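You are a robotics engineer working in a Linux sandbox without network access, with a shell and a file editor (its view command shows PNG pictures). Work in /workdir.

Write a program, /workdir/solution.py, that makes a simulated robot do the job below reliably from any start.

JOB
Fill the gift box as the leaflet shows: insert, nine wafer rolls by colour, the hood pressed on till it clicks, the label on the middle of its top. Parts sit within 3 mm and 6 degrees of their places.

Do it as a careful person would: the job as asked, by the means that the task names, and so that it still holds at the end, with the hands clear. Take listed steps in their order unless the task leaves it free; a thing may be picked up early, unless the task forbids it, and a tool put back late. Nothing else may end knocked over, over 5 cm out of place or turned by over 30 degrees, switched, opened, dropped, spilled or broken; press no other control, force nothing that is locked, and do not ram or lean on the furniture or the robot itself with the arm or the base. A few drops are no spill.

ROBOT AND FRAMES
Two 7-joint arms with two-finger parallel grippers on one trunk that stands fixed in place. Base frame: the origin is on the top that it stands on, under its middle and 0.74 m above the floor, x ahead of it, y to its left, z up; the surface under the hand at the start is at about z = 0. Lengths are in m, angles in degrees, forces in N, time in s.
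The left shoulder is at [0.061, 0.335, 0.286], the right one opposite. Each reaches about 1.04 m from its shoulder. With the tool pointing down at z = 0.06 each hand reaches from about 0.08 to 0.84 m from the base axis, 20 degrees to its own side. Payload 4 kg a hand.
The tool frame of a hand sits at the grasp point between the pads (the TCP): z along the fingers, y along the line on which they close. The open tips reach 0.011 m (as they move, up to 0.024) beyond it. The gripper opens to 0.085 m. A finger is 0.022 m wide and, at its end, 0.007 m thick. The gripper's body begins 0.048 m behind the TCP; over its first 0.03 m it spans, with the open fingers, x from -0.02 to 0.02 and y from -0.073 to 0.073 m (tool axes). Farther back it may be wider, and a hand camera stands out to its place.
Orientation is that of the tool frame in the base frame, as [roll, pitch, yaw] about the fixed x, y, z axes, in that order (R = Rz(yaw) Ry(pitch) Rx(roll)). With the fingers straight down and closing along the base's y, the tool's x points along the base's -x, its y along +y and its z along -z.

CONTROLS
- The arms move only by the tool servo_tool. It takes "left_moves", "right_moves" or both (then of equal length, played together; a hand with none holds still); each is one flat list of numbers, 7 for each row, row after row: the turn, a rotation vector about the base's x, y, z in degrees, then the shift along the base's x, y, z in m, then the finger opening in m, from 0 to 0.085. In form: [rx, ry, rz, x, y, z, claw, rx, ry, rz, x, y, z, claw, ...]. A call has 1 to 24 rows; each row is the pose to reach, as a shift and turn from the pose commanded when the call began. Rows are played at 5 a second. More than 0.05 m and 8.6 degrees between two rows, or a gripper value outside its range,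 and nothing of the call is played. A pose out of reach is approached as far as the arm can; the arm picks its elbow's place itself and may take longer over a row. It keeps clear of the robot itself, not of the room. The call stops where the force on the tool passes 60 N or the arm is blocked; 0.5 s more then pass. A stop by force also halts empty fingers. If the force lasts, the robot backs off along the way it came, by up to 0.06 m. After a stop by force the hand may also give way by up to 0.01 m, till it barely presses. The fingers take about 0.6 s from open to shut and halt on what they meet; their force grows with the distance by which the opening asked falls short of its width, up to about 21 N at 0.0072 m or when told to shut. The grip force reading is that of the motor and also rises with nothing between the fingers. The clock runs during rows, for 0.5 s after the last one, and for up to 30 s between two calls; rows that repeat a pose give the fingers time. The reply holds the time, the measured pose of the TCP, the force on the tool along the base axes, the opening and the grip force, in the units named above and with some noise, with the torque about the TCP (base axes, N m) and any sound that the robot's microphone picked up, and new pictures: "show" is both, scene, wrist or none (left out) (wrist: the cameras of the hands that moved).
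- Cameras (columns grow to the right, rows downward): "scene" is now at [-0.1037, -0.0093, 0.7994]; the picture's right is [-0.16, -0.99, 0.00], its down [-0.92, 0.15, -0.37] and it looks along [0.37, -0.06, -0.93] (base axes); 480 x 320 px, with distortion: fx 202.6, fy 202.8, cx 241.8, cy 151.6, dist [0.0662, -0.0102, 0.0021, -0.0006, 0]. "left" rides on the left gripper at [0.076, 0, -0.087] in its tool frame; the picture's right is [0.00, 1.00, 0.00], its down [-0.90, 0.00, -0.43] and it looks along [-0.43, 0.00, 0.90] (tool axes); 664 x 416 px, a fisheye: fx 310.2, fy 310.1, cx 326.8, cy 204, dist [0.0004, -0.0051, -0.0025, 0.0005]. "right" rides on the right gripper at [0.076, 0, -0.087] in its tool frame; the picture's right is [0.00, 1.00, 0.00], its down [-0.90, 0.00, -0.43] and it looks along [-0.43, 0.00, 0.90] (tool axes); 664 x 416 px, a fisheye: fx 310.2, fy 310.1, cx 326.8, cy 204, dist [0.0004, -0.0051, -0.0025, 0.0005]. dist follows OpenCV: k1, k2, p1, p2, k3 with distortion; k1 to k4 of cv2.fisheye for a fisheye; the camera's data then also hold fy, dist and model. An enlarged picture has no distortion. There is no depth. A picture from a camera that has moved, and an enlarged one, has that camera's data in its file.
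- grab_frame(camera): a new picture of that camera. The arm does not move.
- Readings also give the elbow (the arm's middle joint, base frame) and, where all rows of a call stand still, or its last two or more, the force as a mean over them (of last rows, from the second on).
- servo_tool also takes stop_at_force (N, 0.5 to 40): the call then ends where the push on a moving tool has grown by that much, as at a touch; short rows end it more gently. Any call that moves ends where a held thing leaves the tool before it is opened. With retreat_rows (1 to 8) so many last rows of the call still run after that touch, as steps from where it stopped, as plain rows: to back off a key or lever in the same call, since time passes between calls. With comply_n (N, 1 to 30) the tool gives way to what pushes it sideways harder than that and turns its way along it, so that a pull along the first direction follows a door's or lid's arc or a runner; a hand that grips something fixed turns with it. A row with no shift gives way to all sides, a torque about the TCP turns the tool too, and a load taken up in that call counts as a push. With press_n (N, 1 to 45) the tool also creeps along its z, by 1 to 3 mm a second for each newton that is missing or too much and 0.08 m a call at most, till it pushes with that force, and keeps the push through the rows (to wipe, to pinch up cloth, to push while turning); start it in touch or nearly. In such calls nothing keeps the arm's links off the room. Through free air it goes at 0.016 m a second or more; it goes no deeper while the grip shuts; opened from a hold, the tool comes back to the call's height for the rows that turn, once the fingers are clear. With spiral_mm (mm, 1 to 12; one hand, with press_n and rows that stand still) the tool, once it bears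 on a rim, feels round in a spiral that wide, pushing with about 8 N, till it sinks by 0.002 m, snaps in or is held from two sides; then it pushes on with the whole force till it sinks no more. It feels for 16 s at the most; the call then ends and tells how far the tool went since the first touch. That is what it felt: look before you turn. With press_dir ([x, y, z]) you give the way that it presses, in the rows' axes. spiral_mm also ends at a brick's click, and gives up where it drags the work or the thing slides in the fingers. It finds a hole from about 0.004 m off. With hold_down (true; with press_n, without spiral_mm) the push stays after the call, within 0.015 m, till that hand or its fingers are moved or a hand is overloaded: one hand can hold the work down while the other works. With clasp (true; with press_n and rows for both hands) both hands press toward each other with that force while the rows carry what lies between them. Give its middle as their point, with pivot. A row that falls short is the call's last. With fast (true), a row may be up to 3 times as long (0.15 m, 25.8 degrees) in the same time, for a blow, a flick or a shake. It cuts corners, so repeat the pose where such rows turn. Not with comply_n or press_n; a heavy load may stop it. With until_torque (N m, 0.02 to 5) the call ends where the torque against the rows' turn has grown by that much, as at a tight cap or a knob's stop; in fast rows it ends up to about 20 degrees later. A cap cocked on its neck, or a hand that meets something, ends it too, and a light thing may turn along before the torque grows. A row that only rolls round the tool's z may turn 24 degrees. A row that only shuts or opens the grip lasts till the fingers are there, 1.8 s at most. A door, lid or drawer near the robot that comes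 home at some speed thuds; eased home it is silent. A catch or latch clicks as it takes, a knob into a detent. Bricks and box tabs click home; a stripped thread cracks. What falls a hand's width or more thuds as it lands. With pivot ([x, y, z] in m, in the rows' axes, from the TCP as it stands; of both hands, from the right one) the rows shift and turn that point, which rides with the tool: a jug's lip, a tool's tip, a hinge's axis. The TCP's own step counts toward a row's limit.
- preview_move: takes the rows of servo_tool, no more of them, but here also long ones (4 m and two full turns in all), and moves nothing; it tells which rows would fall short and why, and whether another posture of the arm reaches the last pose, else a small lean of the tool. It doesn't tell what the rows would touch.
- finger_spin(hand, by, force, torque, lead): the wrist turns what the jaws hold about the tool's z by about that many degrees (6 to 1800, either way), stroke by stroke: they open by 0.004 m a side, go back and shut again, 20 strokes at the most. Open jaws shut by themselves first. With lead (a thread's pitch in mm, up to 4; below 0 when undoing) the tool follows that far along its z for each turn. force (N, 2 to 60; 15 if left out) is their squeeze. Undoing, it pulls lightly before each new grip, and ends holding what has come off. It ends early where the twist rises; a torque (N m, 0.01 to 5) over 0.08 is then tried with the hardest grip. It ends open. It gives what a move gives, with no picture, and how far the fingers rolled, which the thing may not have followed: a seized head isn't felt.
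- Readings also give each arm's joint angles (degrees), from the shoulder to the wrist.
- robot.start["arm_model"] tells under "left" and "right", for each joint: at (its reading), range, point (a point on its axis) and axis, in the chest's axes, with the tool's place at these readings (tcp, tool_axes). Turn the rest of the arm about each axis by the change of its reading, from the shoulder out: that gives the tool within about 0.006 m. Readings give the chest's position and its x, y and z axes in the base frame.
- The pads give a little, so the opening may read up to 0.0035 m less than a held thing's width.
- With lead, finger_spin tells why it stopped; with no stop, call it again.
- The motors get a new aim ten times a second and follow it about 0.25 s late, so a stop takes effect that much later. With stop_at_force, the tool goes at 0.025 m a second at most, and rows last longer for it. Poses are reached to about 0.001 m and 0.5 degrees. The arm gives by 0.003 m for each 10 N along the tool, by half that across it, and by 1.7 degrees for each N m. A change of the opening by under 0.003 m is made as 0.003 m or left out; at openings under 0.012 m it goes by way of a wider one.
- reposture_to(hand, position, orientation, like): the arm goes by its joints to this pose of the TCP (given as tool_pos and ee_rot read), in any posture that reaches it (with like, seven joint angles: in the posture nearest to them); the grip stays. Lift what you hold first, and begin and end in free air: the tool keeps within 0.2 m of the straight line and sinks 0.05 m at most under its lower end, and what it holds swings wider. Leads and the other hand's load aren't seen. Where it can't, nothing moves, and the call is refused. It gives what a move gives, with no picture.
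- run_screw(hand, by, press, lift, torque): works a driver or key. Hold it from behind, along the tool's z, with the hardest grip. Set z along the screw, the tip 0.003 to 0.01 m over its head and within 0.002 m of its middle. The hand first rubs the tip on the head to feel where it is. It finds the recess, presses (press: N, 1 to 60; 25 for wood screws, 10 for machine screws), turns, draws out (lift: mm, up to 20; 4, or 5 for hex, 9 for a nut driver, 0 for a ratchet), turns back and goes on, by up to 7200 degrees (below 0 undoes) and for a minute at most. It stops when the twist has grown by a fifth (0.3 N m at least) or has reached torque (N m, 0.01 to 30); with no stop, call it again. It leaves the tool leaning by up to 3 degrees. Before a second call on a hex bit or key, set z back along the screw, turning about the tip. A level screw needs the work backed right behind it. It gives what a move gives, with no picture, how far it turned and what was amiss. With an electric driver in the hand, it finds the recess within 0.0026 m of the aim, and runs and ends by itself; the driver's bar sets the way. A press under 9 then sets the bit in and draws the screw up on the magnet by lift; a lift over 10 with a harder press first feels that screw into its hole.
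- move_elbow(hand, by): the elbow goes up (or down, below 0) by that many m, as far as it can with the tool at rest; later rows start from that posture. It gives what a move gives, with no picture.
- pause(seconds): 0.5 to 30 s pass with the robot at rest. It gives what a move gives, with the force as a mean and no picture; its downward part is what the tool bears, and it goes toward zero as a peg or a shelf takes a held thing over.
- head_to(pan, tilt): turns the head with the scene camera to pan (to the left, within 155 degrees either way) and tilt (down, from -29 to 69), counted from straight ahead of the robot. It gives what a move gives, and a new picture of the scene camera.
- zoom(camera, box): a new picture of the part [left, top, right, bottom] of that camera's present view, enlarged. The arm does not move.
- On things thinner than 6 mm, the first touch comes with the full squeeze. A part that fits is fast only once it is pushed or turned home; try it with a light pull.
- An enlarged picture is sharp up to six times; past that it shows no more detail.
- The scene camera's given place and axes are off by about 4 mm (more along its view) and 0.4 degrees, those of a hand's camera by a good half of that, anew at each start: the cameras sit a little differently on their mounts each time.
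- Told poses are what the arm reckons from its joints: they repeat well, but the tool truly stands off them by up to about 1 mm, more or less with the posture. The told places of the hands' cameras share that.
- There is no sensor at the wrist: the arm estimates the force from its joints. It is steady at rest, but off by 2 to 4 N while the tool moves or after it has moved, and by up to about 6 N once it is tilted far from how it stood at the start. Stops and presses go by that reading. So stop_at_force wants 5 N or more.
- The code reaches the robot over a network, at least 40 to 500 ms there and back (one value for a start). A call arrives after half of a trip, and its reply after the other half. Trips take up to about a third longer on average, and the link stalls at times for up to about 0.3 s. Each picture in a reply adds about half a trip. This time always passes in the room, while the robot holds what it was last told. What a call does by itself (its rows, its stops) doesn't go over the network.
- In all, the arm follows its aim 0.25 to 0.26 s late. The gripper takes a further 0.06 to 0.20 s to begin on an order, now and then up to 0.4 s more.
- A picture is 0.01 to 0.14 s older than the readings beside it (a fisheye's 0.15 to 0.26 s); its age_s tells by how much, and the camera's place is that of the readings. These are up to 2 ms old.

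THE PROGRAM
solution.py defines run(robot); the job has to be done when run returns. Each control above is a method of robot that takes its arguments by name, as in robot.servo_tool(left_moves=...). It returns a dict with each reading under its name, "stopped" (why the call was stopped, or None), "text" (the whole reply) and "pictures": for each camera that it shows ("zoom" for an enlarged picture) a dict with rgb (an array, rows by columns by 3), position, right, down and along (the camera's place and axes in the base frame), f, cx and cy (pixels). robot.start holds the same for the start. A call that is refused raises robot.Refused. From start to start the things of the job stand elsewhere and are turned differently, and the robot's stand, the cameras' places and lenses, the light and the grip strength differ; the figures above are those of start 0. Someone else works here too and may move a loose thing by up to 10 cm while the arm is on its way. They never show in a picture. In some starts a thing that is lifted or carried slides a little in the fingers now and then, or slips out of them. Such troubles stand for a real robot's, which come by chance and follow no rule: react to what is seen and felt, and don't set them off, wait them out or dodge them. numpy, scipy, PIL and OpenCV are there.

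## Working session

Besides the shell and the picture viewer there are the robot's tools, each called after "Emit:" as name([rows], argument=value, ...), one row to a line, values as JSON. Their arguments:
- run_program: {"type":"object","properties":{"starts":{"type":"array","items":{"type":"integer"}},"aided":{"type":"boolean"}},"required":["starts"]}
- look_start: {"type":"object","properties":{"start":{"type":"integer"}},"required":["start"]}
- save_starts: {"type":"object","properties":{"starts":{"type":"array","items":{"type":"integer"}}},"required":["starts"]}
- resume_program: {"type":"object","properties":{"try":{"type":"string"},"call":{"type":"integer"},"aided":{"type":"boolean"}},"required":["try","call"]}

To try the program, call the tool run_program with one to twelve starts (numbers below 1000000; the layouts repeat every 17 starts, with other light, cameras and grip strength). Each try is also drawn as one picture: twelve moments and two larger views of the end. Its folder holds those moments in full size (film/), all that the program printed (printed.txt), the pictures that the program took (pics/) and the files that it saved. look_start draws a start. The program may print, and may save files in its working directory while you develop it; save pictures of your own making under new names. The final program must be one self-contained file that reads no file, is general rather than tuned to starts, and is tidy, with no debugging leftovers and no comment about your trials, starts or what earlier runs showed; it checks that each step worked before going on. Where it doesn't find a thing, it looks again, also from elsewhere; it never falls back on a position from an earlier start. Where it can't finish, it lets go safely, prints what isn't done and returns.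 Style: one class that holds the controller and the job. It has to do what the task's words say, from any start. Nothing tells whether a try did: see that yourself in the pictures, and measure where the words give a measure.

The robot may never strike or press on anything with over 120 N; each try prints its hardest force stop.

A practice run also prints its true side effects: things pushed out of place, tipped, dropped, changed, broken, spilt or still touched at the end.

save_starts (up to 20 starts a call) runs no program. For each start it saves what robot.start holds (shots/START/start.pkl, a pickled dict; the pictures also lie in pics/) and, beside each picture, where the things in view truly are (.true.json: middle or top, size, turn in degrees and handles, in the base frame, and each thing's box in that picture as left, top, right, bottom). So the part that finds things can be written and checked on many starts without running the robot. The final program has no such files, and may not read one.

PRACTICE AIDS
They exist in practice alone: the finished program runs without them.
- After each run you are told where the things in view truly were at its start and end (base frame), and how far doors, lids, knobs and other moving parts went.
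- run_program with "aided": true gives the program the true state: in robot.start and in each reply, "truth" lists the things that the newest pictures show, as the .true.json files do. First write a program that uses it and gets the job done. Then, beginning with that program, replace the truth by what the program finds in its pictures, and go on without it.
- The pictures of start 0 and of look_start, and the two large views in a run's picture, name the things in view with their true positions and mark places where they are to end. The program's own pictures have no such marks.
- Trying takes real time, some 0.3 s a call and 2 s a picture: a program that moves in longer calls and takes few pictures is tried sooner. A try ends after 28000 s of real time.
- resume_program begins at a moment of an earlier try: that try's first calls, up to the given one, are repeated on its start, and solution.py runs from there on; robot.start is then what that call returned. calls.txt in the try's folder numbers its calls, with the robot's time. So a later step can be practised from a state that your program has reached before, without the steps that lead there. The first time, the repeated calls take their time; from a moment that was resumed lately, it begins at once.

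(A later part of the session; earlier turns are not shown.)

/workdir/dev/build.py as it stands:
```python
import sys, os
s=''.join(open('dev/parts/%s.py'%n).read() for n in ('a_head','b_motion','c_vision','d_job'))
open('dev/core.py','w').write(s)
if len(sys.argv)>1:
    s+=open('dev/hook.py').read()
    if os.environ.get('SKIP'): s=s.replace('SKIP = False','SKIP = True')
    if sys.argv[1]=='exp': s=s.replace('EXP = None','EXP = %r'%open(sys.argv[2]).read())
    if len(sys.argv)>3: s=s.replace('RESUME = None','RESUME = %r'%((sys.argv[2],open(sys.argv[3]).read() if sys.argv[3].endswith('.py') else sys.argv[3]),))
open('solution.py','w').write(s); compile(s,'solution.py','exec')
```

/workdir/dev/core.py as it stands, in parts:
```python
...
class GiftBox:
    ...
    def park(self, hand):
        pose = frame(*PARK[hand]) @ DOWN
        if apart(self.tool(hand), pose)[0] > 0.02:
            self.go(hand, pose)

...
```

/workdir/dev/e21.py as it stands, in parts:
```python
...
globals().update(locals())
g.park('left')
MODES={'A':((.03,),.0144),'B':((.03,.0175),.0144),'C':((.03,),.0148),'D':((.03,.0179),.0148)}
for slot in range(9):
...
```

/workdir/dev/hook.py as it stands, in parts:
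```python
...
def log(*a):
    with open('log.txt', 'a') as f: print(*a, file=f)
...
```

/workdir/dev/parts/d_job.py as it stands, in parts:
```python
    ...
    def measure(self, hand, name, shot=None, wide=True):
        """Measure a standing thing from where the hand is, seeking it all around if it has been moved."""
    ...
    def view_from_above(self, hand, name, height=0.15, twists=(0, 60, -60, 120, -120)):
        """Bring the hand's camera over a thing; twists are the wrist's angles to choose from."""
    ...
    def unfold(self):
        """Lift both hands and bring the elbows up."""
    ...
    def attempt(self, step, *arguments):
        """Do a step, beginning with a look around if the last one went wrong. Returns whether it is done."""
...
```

Emit:
run_program(starts=[2034,50,56,67,10,57], aided=true)

```text
start 2034: the program ran to its end; ended at 9 s after 2 calls; force stops 0; side effects: none; picture: runs/092_start2034/film.png
truly, at the start (base frame, m): gift box base middle [0.272, 0.004, 0.01], turned 122.0 degrees; holed insert middle [0.213, 0.228, 0.015], turned 81.0 degrees; pink wafer roll middle [0.215, -0.168, 0.048], turned -90.0 degrees; pink wafer roll middle [0.215, -0.22, 0.048], turned -90.0 degrees; pink wafer roll middle [0.215, -0.272, 0.048], turned -90.0 degrees; pink wafer roll middle [0.265, -0.168, 0.048], turned -90.0 degrees; chocolate wafer roll middle [0.265, -0.22, 0.048], turned -90.0 degrees; chocolate wafer roll middle [0.265, -0.272, 0.048], turned -90.0 degrees; green wafer roll middle [0.315, -0.168, 0.048], turned -90.0 degrees; green wafer roll middle [0.315, -0.22, 0.048], turned -90.0 degrees; green wafer roll middle [0.315, -0.272, 0.048], turned -90.0 degrees; gift label middle [0.381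, 0.076, 0.046], turned -105.0 degrees; clear hood middle [0.338, 0.246, 0.043], turned -98.0 degrees; leaflet middle [0.573, 0.01, 0.133], turned -94.0 degrees; label block middle [0.406, 0.069, 0.023], turned -105.0 degrees; roll rack middle [0.265, -0.22, 0.015], turned -90.0 degrees
truly, at the end (base frame, m): gift box base middle [0.272, 0.004, 0.01], turned 122.0 degrees; holed insert middle [0.213, 0.228, 0.015], turned 81.0 degrees; pink wafer roll middle [0.215, -0.168, 0.048], turned -90.0 degrees; pink wafer roll middle [0.215, -0.22, 0.048], turned -90.0 degrees; pink wafer roll middle [0.215, -0.272, 0.048], turned -90.0 degrees; pink wafer roll middle [0.265, -0.168, 0.048], turned -90.0 degrees; chocolate wafer roll middle [0.265, -0.22, 0.048], turned -90.0 degrees; chocolate wafer roll middle [0.265, -0.272, 0.048], turned -90.0 degrees; green wafer roll middle [0.315, -0.168, 0.048], turned -90.0 degrees; green wafer roll middle [0.315, -0.22, 0.048], turned -90.0 degrees; green wafer roll middle [0.315, -0.272, 0.048], turned -90.0 degrees; gift label middle [0.381, 0.076, 0.046], turned -105.0 degrees; clear hood middle [0.338, 0.246, 0.043], turned -98.0 degrees; tea towel middle [0.224, 0.57, 0.023], its own corners [[0.286, 0.671, 0.034], [0.172, 0.653, 0.001], [0.217, 0.522, 0.058], [0.32, 0.506, 0.005]], 26% lying open; roll rack middle [0.265, -0.22, 0.015], turned -90.0 degrees; leaflet middle [0.573, 0.01, 0.133], turned -94.0 degrees
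.update(g=g, K=int(os.getcwd().split('start')[-1].split('_')[0].split('/')[0]) if 'start' in os.getcwd() else os.getcwd()); exec(EXP, globals())
                                                                                                                                                              ~~~~^^^^^^^^^^^^^^^^
  File "<string>", line 10, in <module>
IndexError: list index out of range

start 50: the program ran to its end; ended at 9 s after 2 calls; force stops 0; side effects: none; picture: runs/092_start50/film.png
truly, at the start (base frame, m): gift box base middle [0.287, -0.141, 0.01], turned -175.0 degrees; holed insert middle [0.267, 0.055, 0.015], turned 150.0 degrees; pink wafer roll middle [0.265, -0.268, 0.048], turned -90.0 degrees; pink wafer roll middle [0.265, -0.32, 0.048], turned -90.0 degrees; pink wafer roll middle [0.265, -0.372, 0.048], turned -90.0 degrees; pink wafer roll middle [0.315, -0.268, 0.048], turned -90.0 degrees; chocolate wafer roll middle [0.315, -0.32, 0.048], turned -90.0 degrees; chocolate wafer roll middle [0.315, -0.372, 0.048], turned -90.0 degrees; green wafer roll middle [0.365, -0.268, 0.048], turned -90.0 degrees; green wafer roll middle [0.365, -0.32, 0.048], turned -90.0 degrees; green wafer roll middle [0.365, -0.372, 0.048], turned -90.0 degrees; gift label middle [0.405, 0.02, 0.046], turned -123.0 degrees; clear hood middle [0.362, 0.189, 0.043], turned 171.0 degrees; leaflet middle [0.643, -0.189, 0.133], turned -90.0 degrees; label block middle [0.427, 0.006, 0.023], turned -123.0 degrees; roll rack middle [0.315, -0.32, 0.015], turned -90.0 degrees
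truly, at the end (base frame, m): gift box base middle [0.287, -0.141, 0.01], turned -175.0 degrees; holed insert middle [0.267, 0.055, 0.015], turned 150.0 degrees; pink wafer roll middle [0.265, -0.268, 0.048], turned -90.0 degrees; pink wafer roll middle [0.265, -0.32, 0.048], turned -90.0 degrees; pink wafer roll middle [0.265, -0.372, 0.048], turned -90.0 degrees; pink wafer roll middle [0.315, -0.268, 0.048], turned -90.0 degrees; chocolate wafer roll middle [0.315, -0.32, 0.048], turned -90.0 degrees; chocolate wafer roll middle [0.315, -0.372, 0.048], turned -90.0 degrees; green wafer roll middle [0.365, -0.268, 0.048], turned -90.0 degrees; green wafer roll middle [0.365, -0.32, 0.048], turned -90.0 degrees; green wafer roll middle [0.365, -0.372, 0.048], turned -90.0 degrees; gift label middle [0.405, 0.02, 0.046], turned -123.0 degrees; clear hood middle [0.362, 0.189, 0.043], turned 171.0 degrees; tea towel middle [0.274, 0.47, 0.023], its own corners [[0.336, 0.571, 0.034], [0.222, 0.553, 0.001], [0.267, 0.422, 0.058], [0.37, 0.406, 0.005]], 26% lying open; roll rack middle [0.315, -0.32, 0.015], turned -90.0 degrees; leaflet middle [0.643, -0.189, 0.133], turned -90.0 degrees
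.update(g=g, K=int(os.getcwd().split('start')[-1].split('_')[0].split('/')[0]) if 'start' in os.getcwd() else os.getcwd()); exec(EXP, globals())
                                                                                                                                                              ~~~~^^^^^^^^^^^^^^^^
  File "<string>", line 10, in <module>
IndexError: list index out of range

start 56: the program ran to its end; ended at 7 s after 2 calls; force stops 0; side effects: none; picture: runs/092_start56/film.png
truly, at the start (base frame, m): gift box base middle [0.265, 0.066, 0.01], turned -173.0 degrees; holed insert middle [0.194, 0.294, 0.015], turned -105.0 degrees; pink wafer roll middle [0.215, -0.068, 0.048], turned -90.0 degrees; pink wafer roll middle [0.215, -0.12, 0.048], turned -90.0 degrees; pink wafer roll middle [0.215, -0.172, 0.048], turned -90.0 degrees; pink wafer roll middle [0.265, -0.068, 0.048], turned -90.0 degrees; chocolate wafer roll middle [0.265, -0.12, 0.048], turned -90.0 degrees; chocolate wafer roll middle [0.265, -0.172, 0.048], turned -90.0 degrees; green wafer roll middle [0.315, -0.068, 0.048], turned -90.0 degrees; green wafer roll middle [0.315, -0.12, 0.048], turned -90.0 degrees; green wafer roll middle [0.315, -0.172, 0.048], turned -90.0 degrees; gift label middle [0.382, 0.156, 0.046], turned -95.0 degrees; clear hood middle [0.336, 0.305, 0.043], turned 132.0 degrees; leaflet middle [0.562, 0.037, 0.133], turned -92.0 degrees; label block middle [0.408, 0.153, 0.023], turned -95.0 degrees; roll rack middle [0.265, -0.12, 0.015], turned -90.0 degrees
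truly, at the end (base frame, m): gift box base middle [0.265, 0.066, 0.01], turned -173.0 degrees; holed insert middle [0.194, 0.294, 0.015], turned -105.0 degrees; pink wafer roll middle [0.215, -0.068, 0.048], turned -90.0 degrees; pink wafer roll middle [0.215, -0.12, 0.048], turned -90.0 degrees; pink wafer roll middle [0.215, -0.172, 0.048], turned -90.0 degrees; pink wafer roll middle [0.265, -0.068, 0.048], turned -90.0 degrees; chocolate wafer roll middle [0.265, -0.12, 0.048], turned -90.0 degrees; chocolate wafer roll middle [0.265, -0.172, 0.048], turned -90.0 degrees; green wafer roll middle [0.315, -0.068, 0.048], turned -90.0 degrees; green wafer roll middle [0.315, -0.12, 0.048], turned -90.0 degrees; green wafer roll middle [0.315, -0.172, 0.048], turned -90.0 degrees; gift label middle [0.382, 0.156, 0.046], turned -95.0 degrees; clear hood middle [0.336, 0.305, 0.043], turned 132.0 degrees; leaflet middle [0.562, 0.037, 0.133], turned -92.0 degrees; roll rack middle [0.265, -0.12, 0.015], turned -90.0 degrees; label block middle [0.408, 0.153, 0.023], turned -95.0 degrees
^^^^^^^^^^^^^^^^^
  File "solution.py", line 461, in travel
    self.swing(hand, place, joints)
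    ~~~~~~~~~~^^^^^^^^^^^^^^^^^^^^^
  File "solution.py", line 407, in swing
    raise RuntimeError(f'the {hand} arm was stopped: {reply["stopped"]}')
RuntimeError: the left arm was stopped: stopped (left hand): the arm was blocked (hand on something outside); the commanded pose is now the measured one

start 67: the program ran to its end; ended at 9 s after 2 calls; force stops 0; side effects: none; picture: runs/092_start67/film.png
truly, at the start (base frame, m): gift box base middle [0.287, -0.141, 0.01], turned -175.0 degrees; holed insert middle [0.267, 0.055, 0.015], turned 150.0 degrees; pink wafer roll middle [0.265, -0.268, 0.048], turned -90.0 degrees; pink wafer roll middle [0.265, -0.32, 0.048], turned -90.0 degrees; pink wafer roll middle [0.265, -0.372, 0.048], turned -90.0 degrees; pink wafer roll middle [0.315, -0.268, 0.048], turned -90.0 degrees; chocolate wafer roll middle [0.315, -0.32, 0.048], turned -90.0 degrees; chocolate wafer roll middle [0.315, -0.372, 0.048], turned -90.0 degrees; green wafer roll middle [0.365, -0.268, 0.048], turned -90.0 degrees; green wafer roll middle [0.365, -0.32, 0.048], turned -90.0 degrees; green wafer roll middle [0.365, -0.372, 0.048], turned -90.0 degrees; gift label middle [0.405, 0.019, 0.046], turned -123.0 degrees; clear hood middle [0.362, 0.189, 0.043], turned 171.0 degrees; leaflet middle [0.643, -0.189, 0.133], turned -90.0 degrees; label block middle [0.427, 0.005, 0.023], turned -123.0 degrees; roll rack middle [0.315, -0.32, 0.015], turned -90.0 degrees
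truly, at the end (base frame, m): gift box base middle [0.287, -0.141, 0.01], turned -175.0 degrees; holed insert middle [0.267, 0.055, 0.015], turned 150.0 degrees; pink wafer roll middle [0.265, -0.268, 0.048], turned -90.0 degrees; pink wafer roll middle [0.265, -0.32, 0.048], turned -90.0 degrees; pink wafer roll middle [0.265, -0.372, 0.048], turned -90.0 degrees; pink wafer roll middle [0.315, -0.268, 0.048], turned -90.0 degrees; chocolate wafer roll middle [0.315, -0.32, 0.048], turned -90.0 degrees; chocolate wafer roll middle [0.315, -0.372, 0.048], turned -90.0 degrees; green wafer roll middle [0.365, -0.268, 0.048], turned -90.0 degrees; green wafer roll middle [0.365, -0.32, 0.048], turned -90.0 degrees; green wafer roll middle [0.365, -0.372, 0.048], turned -90.0 degrees; gift label middle [0.405, 0.019, 0.046], turned -123.0 degrees; clear hood middle [0.362, 0.189, 0.043], turned 171.0 degrees; tea towel middle [0.274, 0.469, 0.023], its own corners [[0.337, 0.571, 0.034], [0.222, 0.553, 0.001], [0.267, 0.422, 0.058], [0.371, 0.406, 0.005]], 26% lying open; roll rack middle [0.315, -0.32, 0.015], turned -90.0 degrees; leaflet middle [0.643, -0.189, 0.133], turned -90.0 degrees
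.update(g=g, K=int(os.getcwd().split('start')[-1].split('_')[0].split('/')[0]) if 'start' in os.getcwd() else os.getcwd()); exec(EXP, globals())
                                                                                                                                                              ~~~~^^^^^^^^^^^^^^^^
  File "<string>", line 10, in <module>
IndexError: list index out of range

start 10: the program ran to its end; ended at 9 s after 2 calls; force stops 0; side effects: none; picture: runs/092_start10/film.png
truly, at the start (base frame, m): gift box base middle [0.269, 0.012, 0.01], turned 178.0 degrees; holed insert middle [0.202, 0.268, 0.015], turned 119.0 degrees; pink wafer roll middle [0.215, -0.168, 0.048], turned -90.0 degrees; pink wafer roll middle [0.215, -0.22, 0.048], turned -90.0 degrees; pink wafer roll middle [0.215, -0.272, 0.048], turned -90.0 degrees; pink wafer roll middle [0.265, -0.168, 0.048], turned -90.0 degrees; chocolate wafer roll middle [0.265, -0.22, 0.048], turned -90.0 degrees; chocolate wafer roll middle [0.265, -0.272, 0.048], turned -90.0 degrees; green wafer roll middle [0.315, -0.168, 0.048], turned -90.0 degrees; green wafer roll middle [0.315, -0.22, 0.048], turned -90.0 degrees; green wafer roll middle [0.315, -0.272, 0.048], turned -90.0 degrees; gift label middle [0.387, 0.034, 0.046], turned -96.0 degrees; clear hood middle [0.338, 0.235, 0.043], turned -82.0 degrees; leaflet middle [0.567, -0.002, 0.133], turned -88.0 degrees; label block middle [0.412, 0.032, 0.023], turned -96.0 degrees; roll rack middle [0.265, -0.22, 0.015], turned -90.0 degrees
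truly, at the end (base frame, m): gift box base middle [0.269, 0.012, 0.01], turned 178.0 degrees; holed insert middle [0.202, 0.268, 0.015], turned 119.0 degrees; pink wafer roll middle [0.215, -0.168, 0.048], turned -90.0 degrees; pink wafer roll middle [0.215, -0.22, 0.048], turned -90.0 degrees; pink wafer roll middle [0.215, -0.272, 0.048], turned -90.0 degrees; pink wafer roll middle [0.265, -0.168, 0.048], turned -90.0 degrees; chocolate wafer roll middle [0.265, -0.22, 0.048], turned -90.0 degrees; chocolate wafer roll middle [0.265, -0.272, 0.048], turned -90.0 degrees; green wafer roll middle [0.315, -0.168, 0.048], turned -90.0 degrees; green wafer roll middle [0.315, -0.22, 0.048], turned -90.0 degrees; green wafer roll middle [0.315, -0.272, 0.048], turned -90.0 degrees; gift label middle [0.387, 0.034, 0.046], turned -96.0 degrees; clear hood middle [0.338, 0.235, 0.043], turned -82.0 degrees; tea towel middle [0.224, 0.57, 0.023], its own corners [[0.286, 0.671, 0.034], [0.172, 0.653, 0.001], [0.217, 0.522, 0.058], [0.32, 0.506, 0.005]], 26% lying open; roll rack middle [0.265, -0.22, 0.015], turned -90.0 degrees; leaflet middle [0.567, -0.002, 0.133], turned -88.0 degrees
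.update(g=g, K=int(os.getcwd().split('start')[-1].split('_')[0].split('/')[0]) if 'start' in os.getcwd() else os.getcwd()); exec(EXP, globals())
                                                                                                                                                              ~~~~^^^^^^^^^^^^^^^^
  File "<string>", line 10, in <module>
IndexError: list index out of range

start 57: the program ran to its end; ended at 9 s after 2 calls; force stops 0; side effects: none; picture: runs/092_start57/film.png
truly, at the start (base frame, m): gift box base middle [0.229, -0.049, 0.01], turned -75.0 degrees; holed insert middle [0.14, 0.191, 0.015], turned -68.0 degrees; pink wafer roll middle [0.16, -0.216, 0.048], turned -88.0 degrees; pink wafer roll middle [0.162, -0.268, 0.048], turned -88.0 degrees; pink wafer roll middle [0.163, -0.32, 0.048], turned -88.0 degrees; pink wafer roll middle [0.21, -0.215, 0.048], turned -88.0 degrees; chocolate wafer roll middle [0.212, -0.267, 0.048], turned -88.0 degrees; chocolate wafer roll middle [0.213, -0.319, 0.048], turned -88.0 degrees; green wafer roll middle [0.26, -0.213, 0.048], turned -88.0 degrees; green wafer roll middle [0.262, -0.265, 0.048], turned -88.0 degrees; green wafer roll middle [0.263, -0.317, 0.048], turned -88.0 degrees; gift label middle [0.331, 0.059, 0.046], turned -99.0 degrees; clear hood middle [0.279, 0.232, 0.043], turned -96.0 degrees; leaflet middle [0.528, -0.085, 0.133], turned -86.0 degrees; label block middle [0.357, 0.055, 0.023], turned -99.0 degrees; roll rack middle [0.212, -0.267, 0.015], turned -88.0 degrees
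truly, at the end (base frame, m): gift box base middle [0.229, -0.049, 0.01], turned -75.0 degrees; holed insert middle [0.14, 0.191, 0.015], turned -68.0 degrees; pink wafer roll middle [0.16, -0.216, 0.048], turned -88.0 degrees; pink wafer roll middle [0.162, -0.268, 0.048], turned -88.0 degrees; pink wafer roll middle [0.163, -0.32, 0.048], turned -88.0 degrees; pink wafer roll middle [0.21, -0.215, 0.048], turned -88.0 degrees; chocolate wafer roll middle [0.212, -0.267, 0.048], turned -88.0 degrees; chocolate wafer roll middle [0.213, -0.319, 0.048], turned -88.0 degrees; green wafer roll middle [0.26, -0.213, 0.048], turned -88.0 degrees; green wafer roll middle [0.262, -0.265, 0.048], turned -88.0 degrees; green wafer roll middle [0.263, -0.317, 0.048], turned -88.0 degrees; gift label middle [0.331, 0.059, 0.046], turned -99.0 degrees; clear hood middle [0.279, 0.232, 0.043], turned -96.0 degrees; tea towel middle [0.174, 0.52, 0.023], its own corners [[0.236, 0.621, 0.034], [0.122, 0.603, 0.001], [0.167, 0.472, 0.058], [0.27, 0.456, 0.005]], 26% lying open; roll rack middle [0.212, -0.267, 0.015], turned -88.0 degrees
.update(g=g, K=int(os.getcwd().split('start')[-1].split('_')[0].split('/')[0]) if 'start' in os.getcwd() else os.getcwd()); exec(EXP, globals())
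                                                                                                                                                              ~~~~^^^^^^^^^^^^^^^^
  File "<string>", line 10, in <module>
IndexError: list index out of range
```

```bash
cd /workdir; head -12 dev/e17.py | cut -c1-200; grep -n "def run" -A48 dev/parts/d_job.py | head -80; grep -n "    def " dev/parts/d_job.py | cut -d: -f2- | awk '{print $2}' | cut -d'(' -f1 | tr '\n' ' '
```

```text
# insert: normal placing (K even) or a deliberately wrong release, then the general loop; hood perched on purpose once
import sys
MODE=K//1000%10
_lp=Dev.lower_part; count={'insert':0,'hood':0}
def lp(s,hand,turn):
    name=s.held[hand].name; count[name]+=1
    if count[name]>1 or MODE==2: return _lp(s,hand,turn)
    off={'insert':[(0.007,0),(-0.007,0),(0,0.005),(0.02,0.004)][K%4],'hood':[(0.004,0),(-0.004,0),(0,0.003),(-0.004,0)][K%4]}[name]
    goal=s.seat(name,turn)@frame((*off,0.019 if name=='insert' else 0.012))
    s.glide(hand,s.tool_for(hand,raised(goal,0.005)),step=0.01); s.feel(hand,goal)
    if name=='hood': return True
    s.release(hand,0.06); s.glide(hand, raised(s.tool(hand), 0.09), step=0.02)
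900:    def run(self):
901-        """Do the steps in the leaflet's order, clear the hands, and tell what isn't done."""
902-        steps = {'left camera': (self.calibrate, 'left'), 'right camera': (self.calibrate, 'right'),
903-                 'insert': (self.place_insert,),
904-                 **{colour + ' rolls': (self.place_rolls, colour) for colour in FILLING},
905-                 'hood': (self.place_hood,), 'pressing the hood': (self.press_hood,),
906-                 'label': (self.place_label,), 'pressing the label': (self.press_label,),
907-                 'label on the middle': (self.check_label,)}
908-        failed = []
909-        self.unfold()
910-        while (undone := [name for name in steps if name not in self.done]) and failed.count(undone[0]) < 5:
911-            (self.done if self.attempt(*steps[undone[0]]) else failed).append(undone[0])
912-        with suppress(RuntimeError, self.robot.Refused):
913-            self.let_go()
914-        for hand in HANDS:
915-            with suppress(RuntimeError, self.robot.Refused):
916-                self.park(hand)
917-        print('Not done: ' + ', '.join(undone) if undone else 'The gift box is filled, shut and labelled.')
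918-
919-
920:def run(robot):
921-    GiftBox(robot).run()
corners balls hole note survey perched around sure fit_insert measure measure_box view_from_above calibrate take holds fit_held held_pose tool_for pick release free_spot put_down hold_on seat plan_part fetch_part see_part aim_part view feel lower_part place_insert place_hood stand_hood_up stroke cost hood_top hover press_hood plan_roll see_roll_top roll_slide fetch_roll place_roll see_roll sink_roll foot_at place_rolls label_hold label_bent drawn_back label_goal over_label laying_cost plan_laying slide_way slide_cost peeling_cost plan_peeling slide_block return_block peel fetch_label find_label see_label label_offset aim_label smooth_label place_label press_label check_label unfold let_go attempt run 
```

```bash
cd /workdir; sed -n 858,899p dev/parts/d_job.py; python - <<'E'
s=open('dev/e21.py').read()
s=s.replace("g.park('left')\n","g.unfold(); g.attempt(g.calibrate,'right'); g.park('left'); g.view_from_above('right','rack',0.19); g.measure('right','rack')\n")
open('dev/e21.py','w').write(s)
E
python dev/build.py exp dev/e21.py
```

```text
        if off > 0.003:
            raise RuntimeError(f'the label lies {off * 1000:.1f} mm off the middle of the hood')

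    # ------------------------------------------------------------------ the job

    def unfold(self):
        """Lift both hands and bring the elbows up."""
        for hand in HANDS:
            pose = self.tool(hand)
            out = pose[:2, 3] - self.arm[hand].shoulder[:2]
            pose[:3, 3] = *(pose[:2, 3] - out * max(0, 1 - 0.4 / norm(out))), 0.38
            self.move(hand, raised(self.tool(hand), max(0, 0.33 - self.tool(hand)[2, 3])), pose, rest=0)
            if abs(self.joints(hand)[2]) > 20:
                self.call('move_elbow', hand=hand, by=0.25)

    def let_go(self, keep=()):
        """Put down what the hands still hold, but for the things to keep, and lift them clear."""
        names = {hand: self.held[hand].name if self.holds(hand) else None for hand in HANDS}
        for hand in sorted(HANDS, key=lambda hand: names[hand] == 'block'):
            if names[hand] == 'block':
                self.return_block(hand)
            elif names[hand] not in (None, *keep):
                self.put_down(hand)
            elif not names[hand] and (self.held[hand] or self.claw[hand] < 0.02):
                self.release(hand, min(self.claw[hand] + 0.012, OPEN))
            self.rise(hand)

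    def attempt(self, step, *arguments):
        """Do a step, beginning with a look around if the last one went wrong. Returns whether it is done."""
        try:
            if self.unsure:
                self.let_go(keep=('label', *FILLING))
                self.survey()
            if 'fallen hood' in self.at:
                self.stand_hood_up()
            step(*arguments)
            self.unsure = False
        except (RuntimeError, self.robot.Refused) as trouble:
            print(f'Trouble: {trouble}.')
            self.unsure = True
        return not self.unsure
```

Emit:
run_program(starts=[2034,50,56,57], aided=true)

```text
start 2034: the program ran to its end; ended at 1402 s after 1174 calls; force stops 0; side effects: none; picture: runs/093_start2034/film.png
truly, at the start (base frame, m): gift box base middle [0.272, 0.004, 0.01], turned 122.0 degrees; holed insert middle [0.213, 0.228, 0.015], turned 81.0 degrees; pink wafer roll middle [0.215, -0.168, 0.048], turned -90.0 degrees; pink wafer roll middle [0.215, -0.22, 0.048], turned -90.0 degrees; pink wafer roll middle [0.215, -0.272, 0.048], turned -90.0 degrees; pink wafer roll middle [0.265, -0.168, 0.048], turned -90.0 degrees; chocolate wafer roll middle [0.265, -0.22, 0.048], turned -90.0 degrees; chocolate wafer roll middle [0.265, -0.272, 0.048], turned -90.0 degrees; green wafer roll middle [0.315, -0.168, 0.048], turned -90.0 degrees; green wafer roll middle [0.315, -0.22, 0.048], turned -90.0 degrees; green wafer roll middle [0.315, -0.272, 0.048], turned -90.0 degrees; gift label middle [0.381, 0.076, 0.046], turned -105.0 degrees; clear hood middle [0.338, 0.246, 0.043], turned -98.0 degrees; leaflet middle [0.573, 0.01, 0.133], turned -94.0 degrees; label block middle [0.406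, 0.069, 0.023], turned -105.0 degrees; roll rack middle [0.265, -0.22, 0.015], turned -90.0 degrees
truly, at the end (base frame, m): gift box base middle [0.272, 0.004, 0.01], turned 122.0 degrees; holed insert middle [0.213, 0.228, 0.015], turned 81.0 degrees; pink wafer roll middle [0.215, -0.168, 0.048], turned -89.0 degrees; pink wafer roll middle [0.215, -0.221, 0.048], turned -100.0 degrees; pink wafer roll middle [0.214, -0.271, 0.048], turned -90.0 degrees; pink wafer roll middle [0.266, -0.168, 0.048], turned -92.0 degrees; chocolate wafer roll middle [0.265, -0.221, 0.048], turned -92.0 degrees; chocolate wafer roll middle [0.265, -0.273, 0.048], turned -90.0 degrees; green wafer roll middle [0.315, -0.168, 0.048], turned -101.0 degrees; green wafer roll middle [0.315, -0.219, 0.048], turned -88.0 degrees; green wafer roll middle [0.316, -0.272, 0.048], turned -105.0 degrees; gift label middle [0.381, 0.076, 0.046], turned -105.0 degrees; clear hood middle [0.338, 0.246, 0.043], turned -98.0 degrees; roll rack middle [0.265, -0.22, 0.015], turned -90.0 degrees; tea towel middle [0.224, 0.57, 0.023], its own corners [[0.286, 0.671, 0.034], [0.172, 0.653, 0.001], [0.217, 0.522, 0.058], [0.32, 0.506, 0.005]], 26% lying open; label block middle [0.406, 0.069, 0.023], turned -105.0 degrees

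start 50: the program ran to its end; ended at 1665 s after 1173 calls; force stops 0; side effects: none; picture: runs/093_start50/film.png
truly, at the start (base frame, m): gift box base middle [0.287, -0.141, 0.01], turned -175.0 degrees; holed insert middle [0.267, 0.055, 0.015], turned 150.0 degrees; pink wafer roll middle [0.265, -0.268, 0.048], turned -90.0 degrees; pink wafer roll middle [0.265, -0.32, 0.048], turned -90.0 degrees; pink wafer roll middle [0.265, -0.372, 0.048], turned -90.0 degrees; pink wafer roll middle [0.315, -0.268, 0.048], turned -90.0 degrees; chocolate wafer roll middle [0.315, -0.32, 0.048], turned -90.0 degrees; chocolate wafer roll middle [0.315, -0.372, 0.048], turned -90.0 degrees; green wafer roll middle [0.365, -0.268, 0.048], turned -90.0 degrees; green wafer roll middle [0.365, -0.32, 0.048], turned -90.0 degrees; green wafer roll middle [0.365, -0.372, 0.048], turned -90.0 degrees; gift label middle [0.405, 0.02, 0.046], turned -123.0 degrees; clear hood middle [0.362, 0.189, 0.043], turned 171.0 degrees; leaflet middle [0.643, -0.189, 0.133], turned -90.0 degrees; label block middle [0.427, 0.006, 0.023], turned -123.0 degrees; roll rack middle [0.315, -0.32, 0.015], turned -90.0 degrees
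truly, at the end (base frame, m): gift box base middle [0.287, -0.141, 0.01], turned -175.0 degrees; holed insert middle [0.267, 0.055, 0.015], turned 150.0 degrees; pink wafer roll middle [0.265, -0.267, 0.048], turned -90.0 degrees; pink wafer roll middle [0.264, -0.319, 0.048], turned -76.0 degrees; pink wafer roll middle [0.265, -0.371, 0.048], turned -90.0 degrees; pink wafer roll middle [0.316, -0.267, 0.048], turned -96.0 degrees; chocolate wafer roll middle [0.314, -0.319, 0.048], turned -90.0 degrees; chocolate wafer roll middle [0.315, -0.371, 0.048], turned -100.0 degrees; green wafer roll middle [0.364, -0.269, 0.048], turned -86.0 degrees; green wafer roll middle [0.364, -0.32, 0.048], turned -90.0 degrees; green wafer roll middle [0.366, -0.371, 0.048], turned -79.0 degrees; gift label middle [0.405, 0.02, 0.046], turned -123.0 degrees; clear hood middle [0.362, 0.189, 0.043], turned 171.0 degrees; roll rack middle [0.315, -0.32, 0.015], turned -90.0 degrees; leaflet middle [0.643, -0.189, 0.133], turned -90.0 degrees; tea towel middle [0.274, 0.47, 0.023], its own corners [[0.336, 0.571, 0.034], [0.222, 0.553, 0.001], [0.267, 0.422, 0.058], [0.37, 0.406, 0.005]], 26% lying open

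start 56: the program ran to its end; ended at 1478 s after 1174 calls; force stops 0; side effects: none; picture: runs/093_start56/film.png
truly, at the start (base frame, m): gift box base middle [0.265, 0.066, 0.01], turned -173.0 degrees; holed insert middle [0.194, 0.294, 0.015], turned -105.0 degrees; pink wafer roll middle [0.215, -0.068, 0.048], turned -90.0 degrees; pink wafer roll middle [0.215, -0.12, 0.048], turned -90.0 degrees; pink wafer roll middle [0.215, -0.172, 0.048], turned -90.0 degrees; pink wafer roll middle [0.265, -0.068, 0.048], turned -90.0 degrees; chocolate wafer roll middle [0.265, -0.12, 0.048], turned -90.0 degrees; chocolate wafer roll middle [0.265, -0.172, 0.048], turned -90.0 degrees; green wafer roll middle [0.315, -0.068, 0.048], turned -90.0 degrees; green wafer roll middle [0.315, -0.12, 0.048], turned -90.0 degrees; green wafer roll middle [0.315, -0.172, 0.048], turned -90.0 degrees; gift label middle [0.382, 0.156, 0.046], turned -95.0 degrees; clear hood middle [0.336, 0.305, 0.043], turned 132.0 degrees; leaflet middle [0.562, 0.037, 0.133], turned -92.0 degrees; label block middle [0.408, 0.153, 0.023], turned -95.0 degrees; roll rack middle [0.265, -0.12, 0.015], turned -90.0 degrees
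truly, at the end (base frame, m): gift box base middle [0.265, 0.066, 0.01], turned -173.0 degrees; holed insert middle [0.194, 0.294, 0.015], turned -105.0 degrees; pink wafer roll middle [0.215, -0.069, 0.048], turned -88.0 degrees; pink wafer roll middle [0.215, -0.119, 0.048], turned -104.0 degrees; pink wafer roll middle [0.214, -0.171, 0.048], turned -90.0 degrees; pink wafer roll middle [0.265, -0.069, 0.048], turned -78.0 degrees; chocolate wafer roll middle [0.264, -0.12, 0.048], turned -90.0 degrees; chocolate wafer roll middle [0.264, -0.172, 0.048], turned -90.0 degrees; green wafer roll middle [0.315, -0.068, 0.048], turned -90.0 degrees; green wafer roll middle [0.316, -0.119, 0.048], turned -84.0 degrees; green wafer roll middle [0.315, -0.173, 0.048], turned -76.0 degrees; gift label middle [0.382, 0.156, 0.046], turned -95.0 degrees; clear hood middle [0.336, 0.305, 0.043], turned 132.0 degrees; roll rack middle [0.265, -0.12, 0.015], turned -90.0 degrees; leaflet middle [0.562, 0.037, 0.133], turned -92.0 degrees; label block middle [0.408, 0.153, 0.023], turned -95.0 degrees

start 57: the program ran to its end; ended at 929 s after 577 calls; force stops 0; side effects: none; picture: runs/093_start57/film.png
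truly, at the start (base frame, m): gift box base middle [0.229, -0.049, 0.01], turned -75.0 degrees; holed insert middle [0.14, 0.191, 0.015], turned -68.0 degrees; pink wafer roll middle [0.16, -0.216, 0.048], turned -88.0 degrees; pink wafer roll middle [0.162, -0.268, 0.048], turned -88.0 degrees; pink wafer roll middle [0.163, -0.32, 0.048], turned -88.0 degrees; pink wafer roll middle [0.21, -0.215, 0.048], turned -88.0 degrees; chocolate wafer roll middle [0.212, -0.267, 0.048], turned -88.0 degrees; chocolate wafer roll middle [0.213, -0.319, 0.048], turned -88.0 degrees; green wafer roll middle [0.26, -0.213, 0.048], turned -88.0 degrees; green wafer roll middle [0.262, -0.265, 0.048], turned -88.0 degrees; green wafer roll middle [0.263, -0.317, 0.048], turned -88.0 degrees; gift label middle [0.331, 0.059, 0.046], turned -99.0 degrees; clear hood middle [0.279, 0.232, 0.043], turned -96.0 degrees; leaflet middle [0.528, -0.085, 0.133], turned -86.0 degrees; label block middle [0.357, 0.055, 0.023], turned -99.0 degrees; roll rack middle [0.212, -0.267, 0.015], turned -88.0 degrees
truly, at the end (base frame, m): gift box base middle [0.229, -0.049, 0.01], turned -75.0 degrees; holed insert middle [0.14, 0.191, 0.015], turned -68.0 degrees; pink wafer roll middle [0.16, -0.216, 0.048], turned -88.0 degrees; pink wafer roll middle [0.162, -0.268, 0.048], turned -88.0 degrees; pink wafer roll middle [0.163, -0.32, 0.048], turned -88.0 degrees; pink wafer roll middle [0.209, -0.214, 0.048], turned -88.0 degrees; chocolate wafer roll middle [0.212, -0.267, 0.048], turned -88.0 degrees; chocolate wafer roll middle [0.213, -0.319, 0.048], turned -88.0 degrees; green wafer roll middle [0.26, -0.214, 0.048], turned -90.0 degrees; green wafer roll middle [0.261, -0.265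, 0.048], turned -88.0 degrees; green wafer roll middle [0.263, -0.317, 0.048], turned -88.0 degrees; gift label middle [0.331, 0.059, 0.046], turned -99.0 degrees; clear hood middle [0.279, 0.232, 0.043], turned -96.0 degrees; roll rack middle [0.212, -0.267, 0.015], turned -88.0 degrees; tea towel middle [0.174, 0.52, 0.023], its own corners [[0.236, 0.621, 0.034], [0.122, 0.603, 0.001], [0.167, 0.472, 0.058], [0.27, 0.456, 0.005]], 26% lying open; leaflet middle [0.528, -0.085, 0.133], turned -86.0 degrees
```

```bash
cd /workdir; cat > dev/gm.py <<'E'
import sys,glob,numpy as np
from collections import defaultdict
D=defaultdict(list)
for run in sorted(sum((glob.glob(a) for a in sys.argv[1:]),[])):
    L=[l.split() for l in open(run+'/log.txt') if l.startswith('GRIP')]
    print(run, len(L), [l for l in L if l[0]=='GRIPG'])
    for l in L:
        if l[0]!='GRIP': continue
        v=list(map(float,l[6:])); D[l[5]].append(v)
        if v[2]>2.9 or v[5]>2.9 or v[3] or v[6]: print('   ',' '.join(l[1:]))
for m in sorted(D):
    a=np.array(D[m]); F=(a[:,2]+a[:,5])/2
    print(m,len(a),'F mean %.2f'%F.mean(),'pct',np.percentile(F,[2,10,25,50,90]).round(2),'odd',int(((F>2.9)|(a[:,3]>0)|(a[:,6]>0)).sum()),'gap',np.percentile(a[:,4],[2,25,50,75,98]))
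E
python dev/gm.py 'runs/093_*'
```

```text
runs/093_start2034 361 [['GRIPG', '36.6']]
    1 p 0 2 B 17.5 13.7 3.3 0 13.7 4.3 0
runs/093_start50 361 [['GRIPG', '31.6']]
    2 g 0 8 B 17.6 13.6 3.6 0 13.6 4.0 0
    2 g 0 20 B 17.6 13.6 3.9 0 13.6 4.1 0
    2 g 0 25 B 17.6 14.0 3.8 0 14.0 3.7 0
runs/093_start56 361 [['GRIPG', '30.9']]
    0 p 0 14 B 17.6 14.0 4.2 0 14.0 4.0 0
    1 p 0 11 B 17.6 13.7 4.4 0 14.0 4.4 0
    4 c 0 0 A 30.2 13.7 4.3 0 14.0 4.8 0
runs/093_start57 167 [['GRIPG', '14.8']]
    0 p 20 3 B 17.7 17.7 0.0 0 14.8 0.1 1
    1 p 8 14 B 17.7 11.2 20.7 0 14.4 0.0 1
    4 c 14 2 A 30.4 12.7 13.6 0 14.8 0.8 1
    5 g 8 23 A 29.6 12.3 13.1 0 14.4 1.3 1
    7 c 20 2 A 30.0 14.8 0.1 1 14.4 0.1 0
    8 g -8 3 B 17.7 13.1 15.2 0 14.4 0.1 1
A 344 F mean 1.10 pct [0.05 0.55 0.85 1.05 1.6 ] odd 4 gap [14.4 14.4 14.8 14.9 15.2]
B 314 F mean 1.18 pct [0.05 0.55 0.8  1.1  1.7 ] odd 9 gap [14.4 14.4 14.8 14.9 15.2]
C 285 F mean 0.63 pct [0.   0.1  0.35 0.65 1.15] odd 0 gap [14.8 14.9 15.1 15.2 15.6]
D 303 F mean 0.61 pct [0.   0.05 0.32 0.65 1.15] odd 0 gap [14.416 14.9   15.1   15.2   15.6  ]
```

```bash
cd /workdir
python - <<'E'
import glob,numpy as np
from collections import defaultdict
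for run in sorted(glob.glob('runs/093_*')):
    L=[l.split() for l in open(run+'/log.txt') if l.startswith('GRIP ')]
    D=defaultdict(list); bad=set()
    for l in L:
        v=list(map(float,l[6:]))
        if v[2]>2.9 or v[5]>2.9 or v[3] or v[6]: bad.add(l[1])
        if l[1] in bad: continue
        D[('14.4' if l[5] in 'AB' else '14.8',v[4])]+= [(v[2],v[5])]
    print(run, ' | '.join('%s g%.1f n%d F%.2f sd%.2f'%(k[0],k[1],len(a),np.mean(a),np.std(np.diff(a,axis=1))/1.41) for k,a in sorted(D.items())))
L=[l.split() for l in open('runs/093_start57/log.txt') if l.startswith('GRIP ')]
for s in sorted({l[1] for l in L}):
    print(s,' '.join('%s%s/%.1f'%('ab'[l[5] in 'CD'],l[10][1:],(float(l[8])+float(l[11]))/2) for l in L if l[1]==s))
L=[l.split() for l in open('runs/093_start2034/log.txt') if l.startswith('GRIP ')]
for s in '0368':
    print(s,' '.join('%s%s/%.1f'%('ab'[l[5] in 'CD'],l[10][1:],(float(l[8])+float(l[11]))/2) for l in L if l[1]==s))
E
```

```text
runs/093_start2034 14.4 g14.4 n71 F1.20 sd0.30 | 14.4 g14.9 n70 F1.01 sd0.28 | 14.4 g15.1 n28 F0.72 sd0.26 | 14.8 g14.9 n68 F0.92 sd0.29 | 14.8 g15.1 n76 F0.47 sd0.32 | 14.8 g15.6 n9 F0.53 sd0.19
runs/093_start50 14.4 g14.4 n42 F1.11 sd0.28 | 14.4 g14.8 n77 F1.26 sd0.26 | 14.4 g15.2 n37 F0.82 sd0.30 | 14.8 g14.8 n55 F0.96 sd0.33 | 14.8 g15.2 n113 F0.43 sd0.24 | 14.8 g15.6 n4 F0.30 sd0.07
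runs/093_start56 14.4 g14.4 n35 F1.25 sd0.31 | 14.4 g14.8 n76 F1.28 sd0.33 | 14.4 g15.1 n38 F0.88 sd0.34 | 14.8 g14.8 n37 F1.02 sd0.28 | 14.8 g15.1 n74 F0.57 sd0.28 | 14.8 g15.5 n5 F0.34 sd0.26
runs/093_start57 14.4 g14.4 n5 F1.11 sd0.29 | 14.4 g14.8 n30 F1.08 sd0.28 | 14.4 g15.2 n11 F0.85 sd0.26 | 14.8 g14.8 n2 F0.85 sd0.07 | 14.8 g15.2 n34 F0.52 sd0.31 | 14.8 g15.6 n5 F0.49 sd0.28
0 a4.8/1.4 b5.2/0.6 a4.8/1.2 a4.8/0.1 b4.8/0.1 b4.8/0.1 b4.8/0.1 b4.8/0.1 b4.8/0.1 a4.8/0.2 a4.8/0.1 b4.8/0.0 b4.8/0.0 b4.8/0.1 a4.8/0.0 b4.8/0.2 b4.8/0.1 a4.4/0.6 a4.4/0.8 a4.8/0.1 b4.8/0.1 a4.4/0.2 b5.2/0.1 a4.4/0.8 b4.8/0.4 b4.8/0.1 a4.8/0.5 a4.8/0.1 b4.8/0.1 b4.8/0.7 a4.8/0.1 b4.8/0.0 b4.8/0.1 a4.8/0.1 b4.8/0.4 b4.8/0.0 a4.8/0.1 b4.8/0.1 a4.8/0.1 b4.8/0.1
1 b5.2/0.6 a4.8/1.4 b5.2/1.0 a4.8/1.1 b5.2/0.5 a4.8/1.6 b5.2/0.9 b5.2/0.8 b4.8/1.1 b5.2/0.7 b5.6/0.7 a4.8/0.9 b5.2/0.8 a4.8/1.1 a4.4/10.3
2 a4.8/0.8 b5.2/0.8 b5.2/0.1 a4.8/0.8 a5.2/1.1 b5.2/0.1 b5.2/0.1 a4.8/0.9 a5.2/0.9 a4.4/0.8 a4.8/0.4 a5.2/0.2 b5.2/0.0 b5.2/0.0 a4.8/1.0 a5.2/1.4 a4.4/0.9 a5.2/0.7 a4.4/1.3 a5.2/0.9 a4.8/1.2 a5.2/0.6 b5.2/0.2 a5.2/0.6 a4.8/0.8 b5.2/0.6 a4.4/1.4 b5.2/1.1 a4.8/1.2 b5.2/0.2 b5.2/0.1 a4.8/1.2 b5.2/0.1 a4.8/1.3 a5.2/0.9 a4.8/0.8 a5.2/1.0 a4.4/1.2 a5.2/1.1 a4.8/1.0
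4 b5.2/0.8 a4.8/1.6 a4.8/7.2
5 b5.2/0.5 a4.8/1.1 b5.2/0.5 b5.2/0.5 b5.6/0.4 b5.2/0.9 b5.2/0.4 b5.6/0.3 a4.8/0.8 b5.2/0.1 b5.6/0.6 b4.8/0.6 b5.2/0.7 a4.8/1.1 b5.2/0.8 a4.8/1.4 b5.2/1.0 b5.2/0.5 a4.8/0.8 b5.2/0.7 a4.8/1.4 b5.2/0.7 a4.8/1.4 a4.4/7.2
7 b5.6/0.4 a4.8/1.0 a4.4/0.1 a4.4/0.1 a4.8/0.1 a4.8/0.0 b4.4/0.1 a4.4/0.3 a4.4/0.0 a4.4/0.8 a4.4/0.1 b4.4/0.1 a4.4/0.1 a4.4/0.0 b4.4/0.1 a4.4/0.1 a4.4/0.1 a4.4/0.2 b4.4/0.1 a4.4/0.2 b4.4/0.1 b4.8/0.2 b4.8/0.0 a4.4/0.2 b4.4/0.1 a4.4/0.1 b4.4/0.0 a4.4/0.1 a4.4/0.1 a4.4/0.0 a4.4/0.1 b4.4/0.1 a4.4/0.1 a4.4/0.0 b4.8/0.1 b4.4/0.1 b4.8/0.0 b4.4/0.1 b4.8/0.1 a4.4/0.2
8 a4.8/0.8 b5.2/0.4 a4.8/1.0 a4.4/7.6
0 a4.9/0.6 b4.9/0.7 b5.1/0.8 a4.4/1.1 a4.4/1.1 b4.9/1.0 a4.9/0.8 a4.4/0.7 a4.4/1.1 b4.9/0.8 a4.4/1.1 b4.9/0.9 a5.1/1.1 a4.4/1.1 a4.9/1.2 b4.9/1.4 a5.1/1.2 a4.9/1.2 a5.1/1.0 b5.1/0.5 b5.1/0.2 b5.1/0.1 a4.4/1.0 b4.9/0.8 a4.9/1.1 b5.1/1.0 a4.4/1.1 b5.1/0.1 b5.1/0.1 a4.4/1.0 a4.9/1.3 a4.9/0.6 a5.1/0.3 a4.4/1.2 b5.1/0.1 a4.4/1.2 a4.9/0.9 a5.1/0.7 a4.4/1.0 b5.1/0.0
3 a4.4/1.5 b5.6/0.6 a4.9/1.1 a4.9/1.2 b5.1/0.7 a4.4/1.4 b5.6/0.4 a4.9/1.2 b5.6/0.5 a4.9/1.4 b4.9/0.7 a5.1/0.8 b5.1/0.7 b5.1/0.5 b5.1/0.5 a4.9/1.2 b4.9/1.2 a5.1/0.5 b5.1/0.9 a4.9/1.4 a4.9/1.1 b4.9/0.7 b4.9/0.8 a4.9/1.0 b5.1/0.6 a4.4/1.4 a4.9/1.6 b4.9/1.1 b5.1/0.9 a4.4/1.0 a4.9/1.1 a5.1/0.9 a4.4/1.6 a4.9/0.8 b4.9/0.9 a4.9/0.8 a5.1/0.3 a4.4/1.4 a4.9/0.9 a4.9/1.2
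6 b4.9/0.9 b4.9/0.6 a4.4/1.2 a4.4/1.0 a4.9/0.9 b4.9/0.8 a4.4/1.2 a4.4/0.8 a4.9/1.1 a4.9/0.9 a5.1/0.6 b5.1/0.5 b5.1/0.1 b5.1/0.1 a4.4/0.9 b5.1/0.1 a4.4/0.9 a4.9/1.1 a4.9/0.5 a4.4/1.0 b5.1/0.1 a4.4/1.2 b5.1/0.1 b5.1/0.8 a4.4/1.0 a4.4/1.3 a4.9/1.0 b4.9/0.3 b5.1/0.9 a4.4/1.5 b5.1/0.1 a4.4/1.1 a4.9/0.8 a5.1/1.1 a4.4/1.1 a4.4/1.1 b4.9/0.9 a4.9/0.9 a5.1/0.6 b5.1/0.6
8 a4.4/1.8 b4.9/1.4 b4.9/1.0 a5.1/0.4 a4.4/1.5 a4.9/1.0 b4.9/1.2 b5.1/0.4 b5.1/0.7 b5.1/0.2 b5.6/0.5 a4.9/1.0 a4.9/0.9 a5.1/0.7 b5.1/0.5 a4.4/1.1 a4.9/0.8 a4.9/1.2 b5.1/0.5 b5.1/0.8 b5.1/0.6 a4.9/0.9 b4.9/1.0 b4.9/0.8 b5.1/0.3 b4.9/0.6 a4.9/0.5 a4.4/1.8 b5.1/0.4 b4.9/0.4 b4.9/0.6 a4.4/1.3 a4.4/1.3 b4.9/1.1 a4.9/0.8 a4.4/1.1 b5.1/0.1 b5.1/0.1 a4.4/0.8 a4.9/0.7
```

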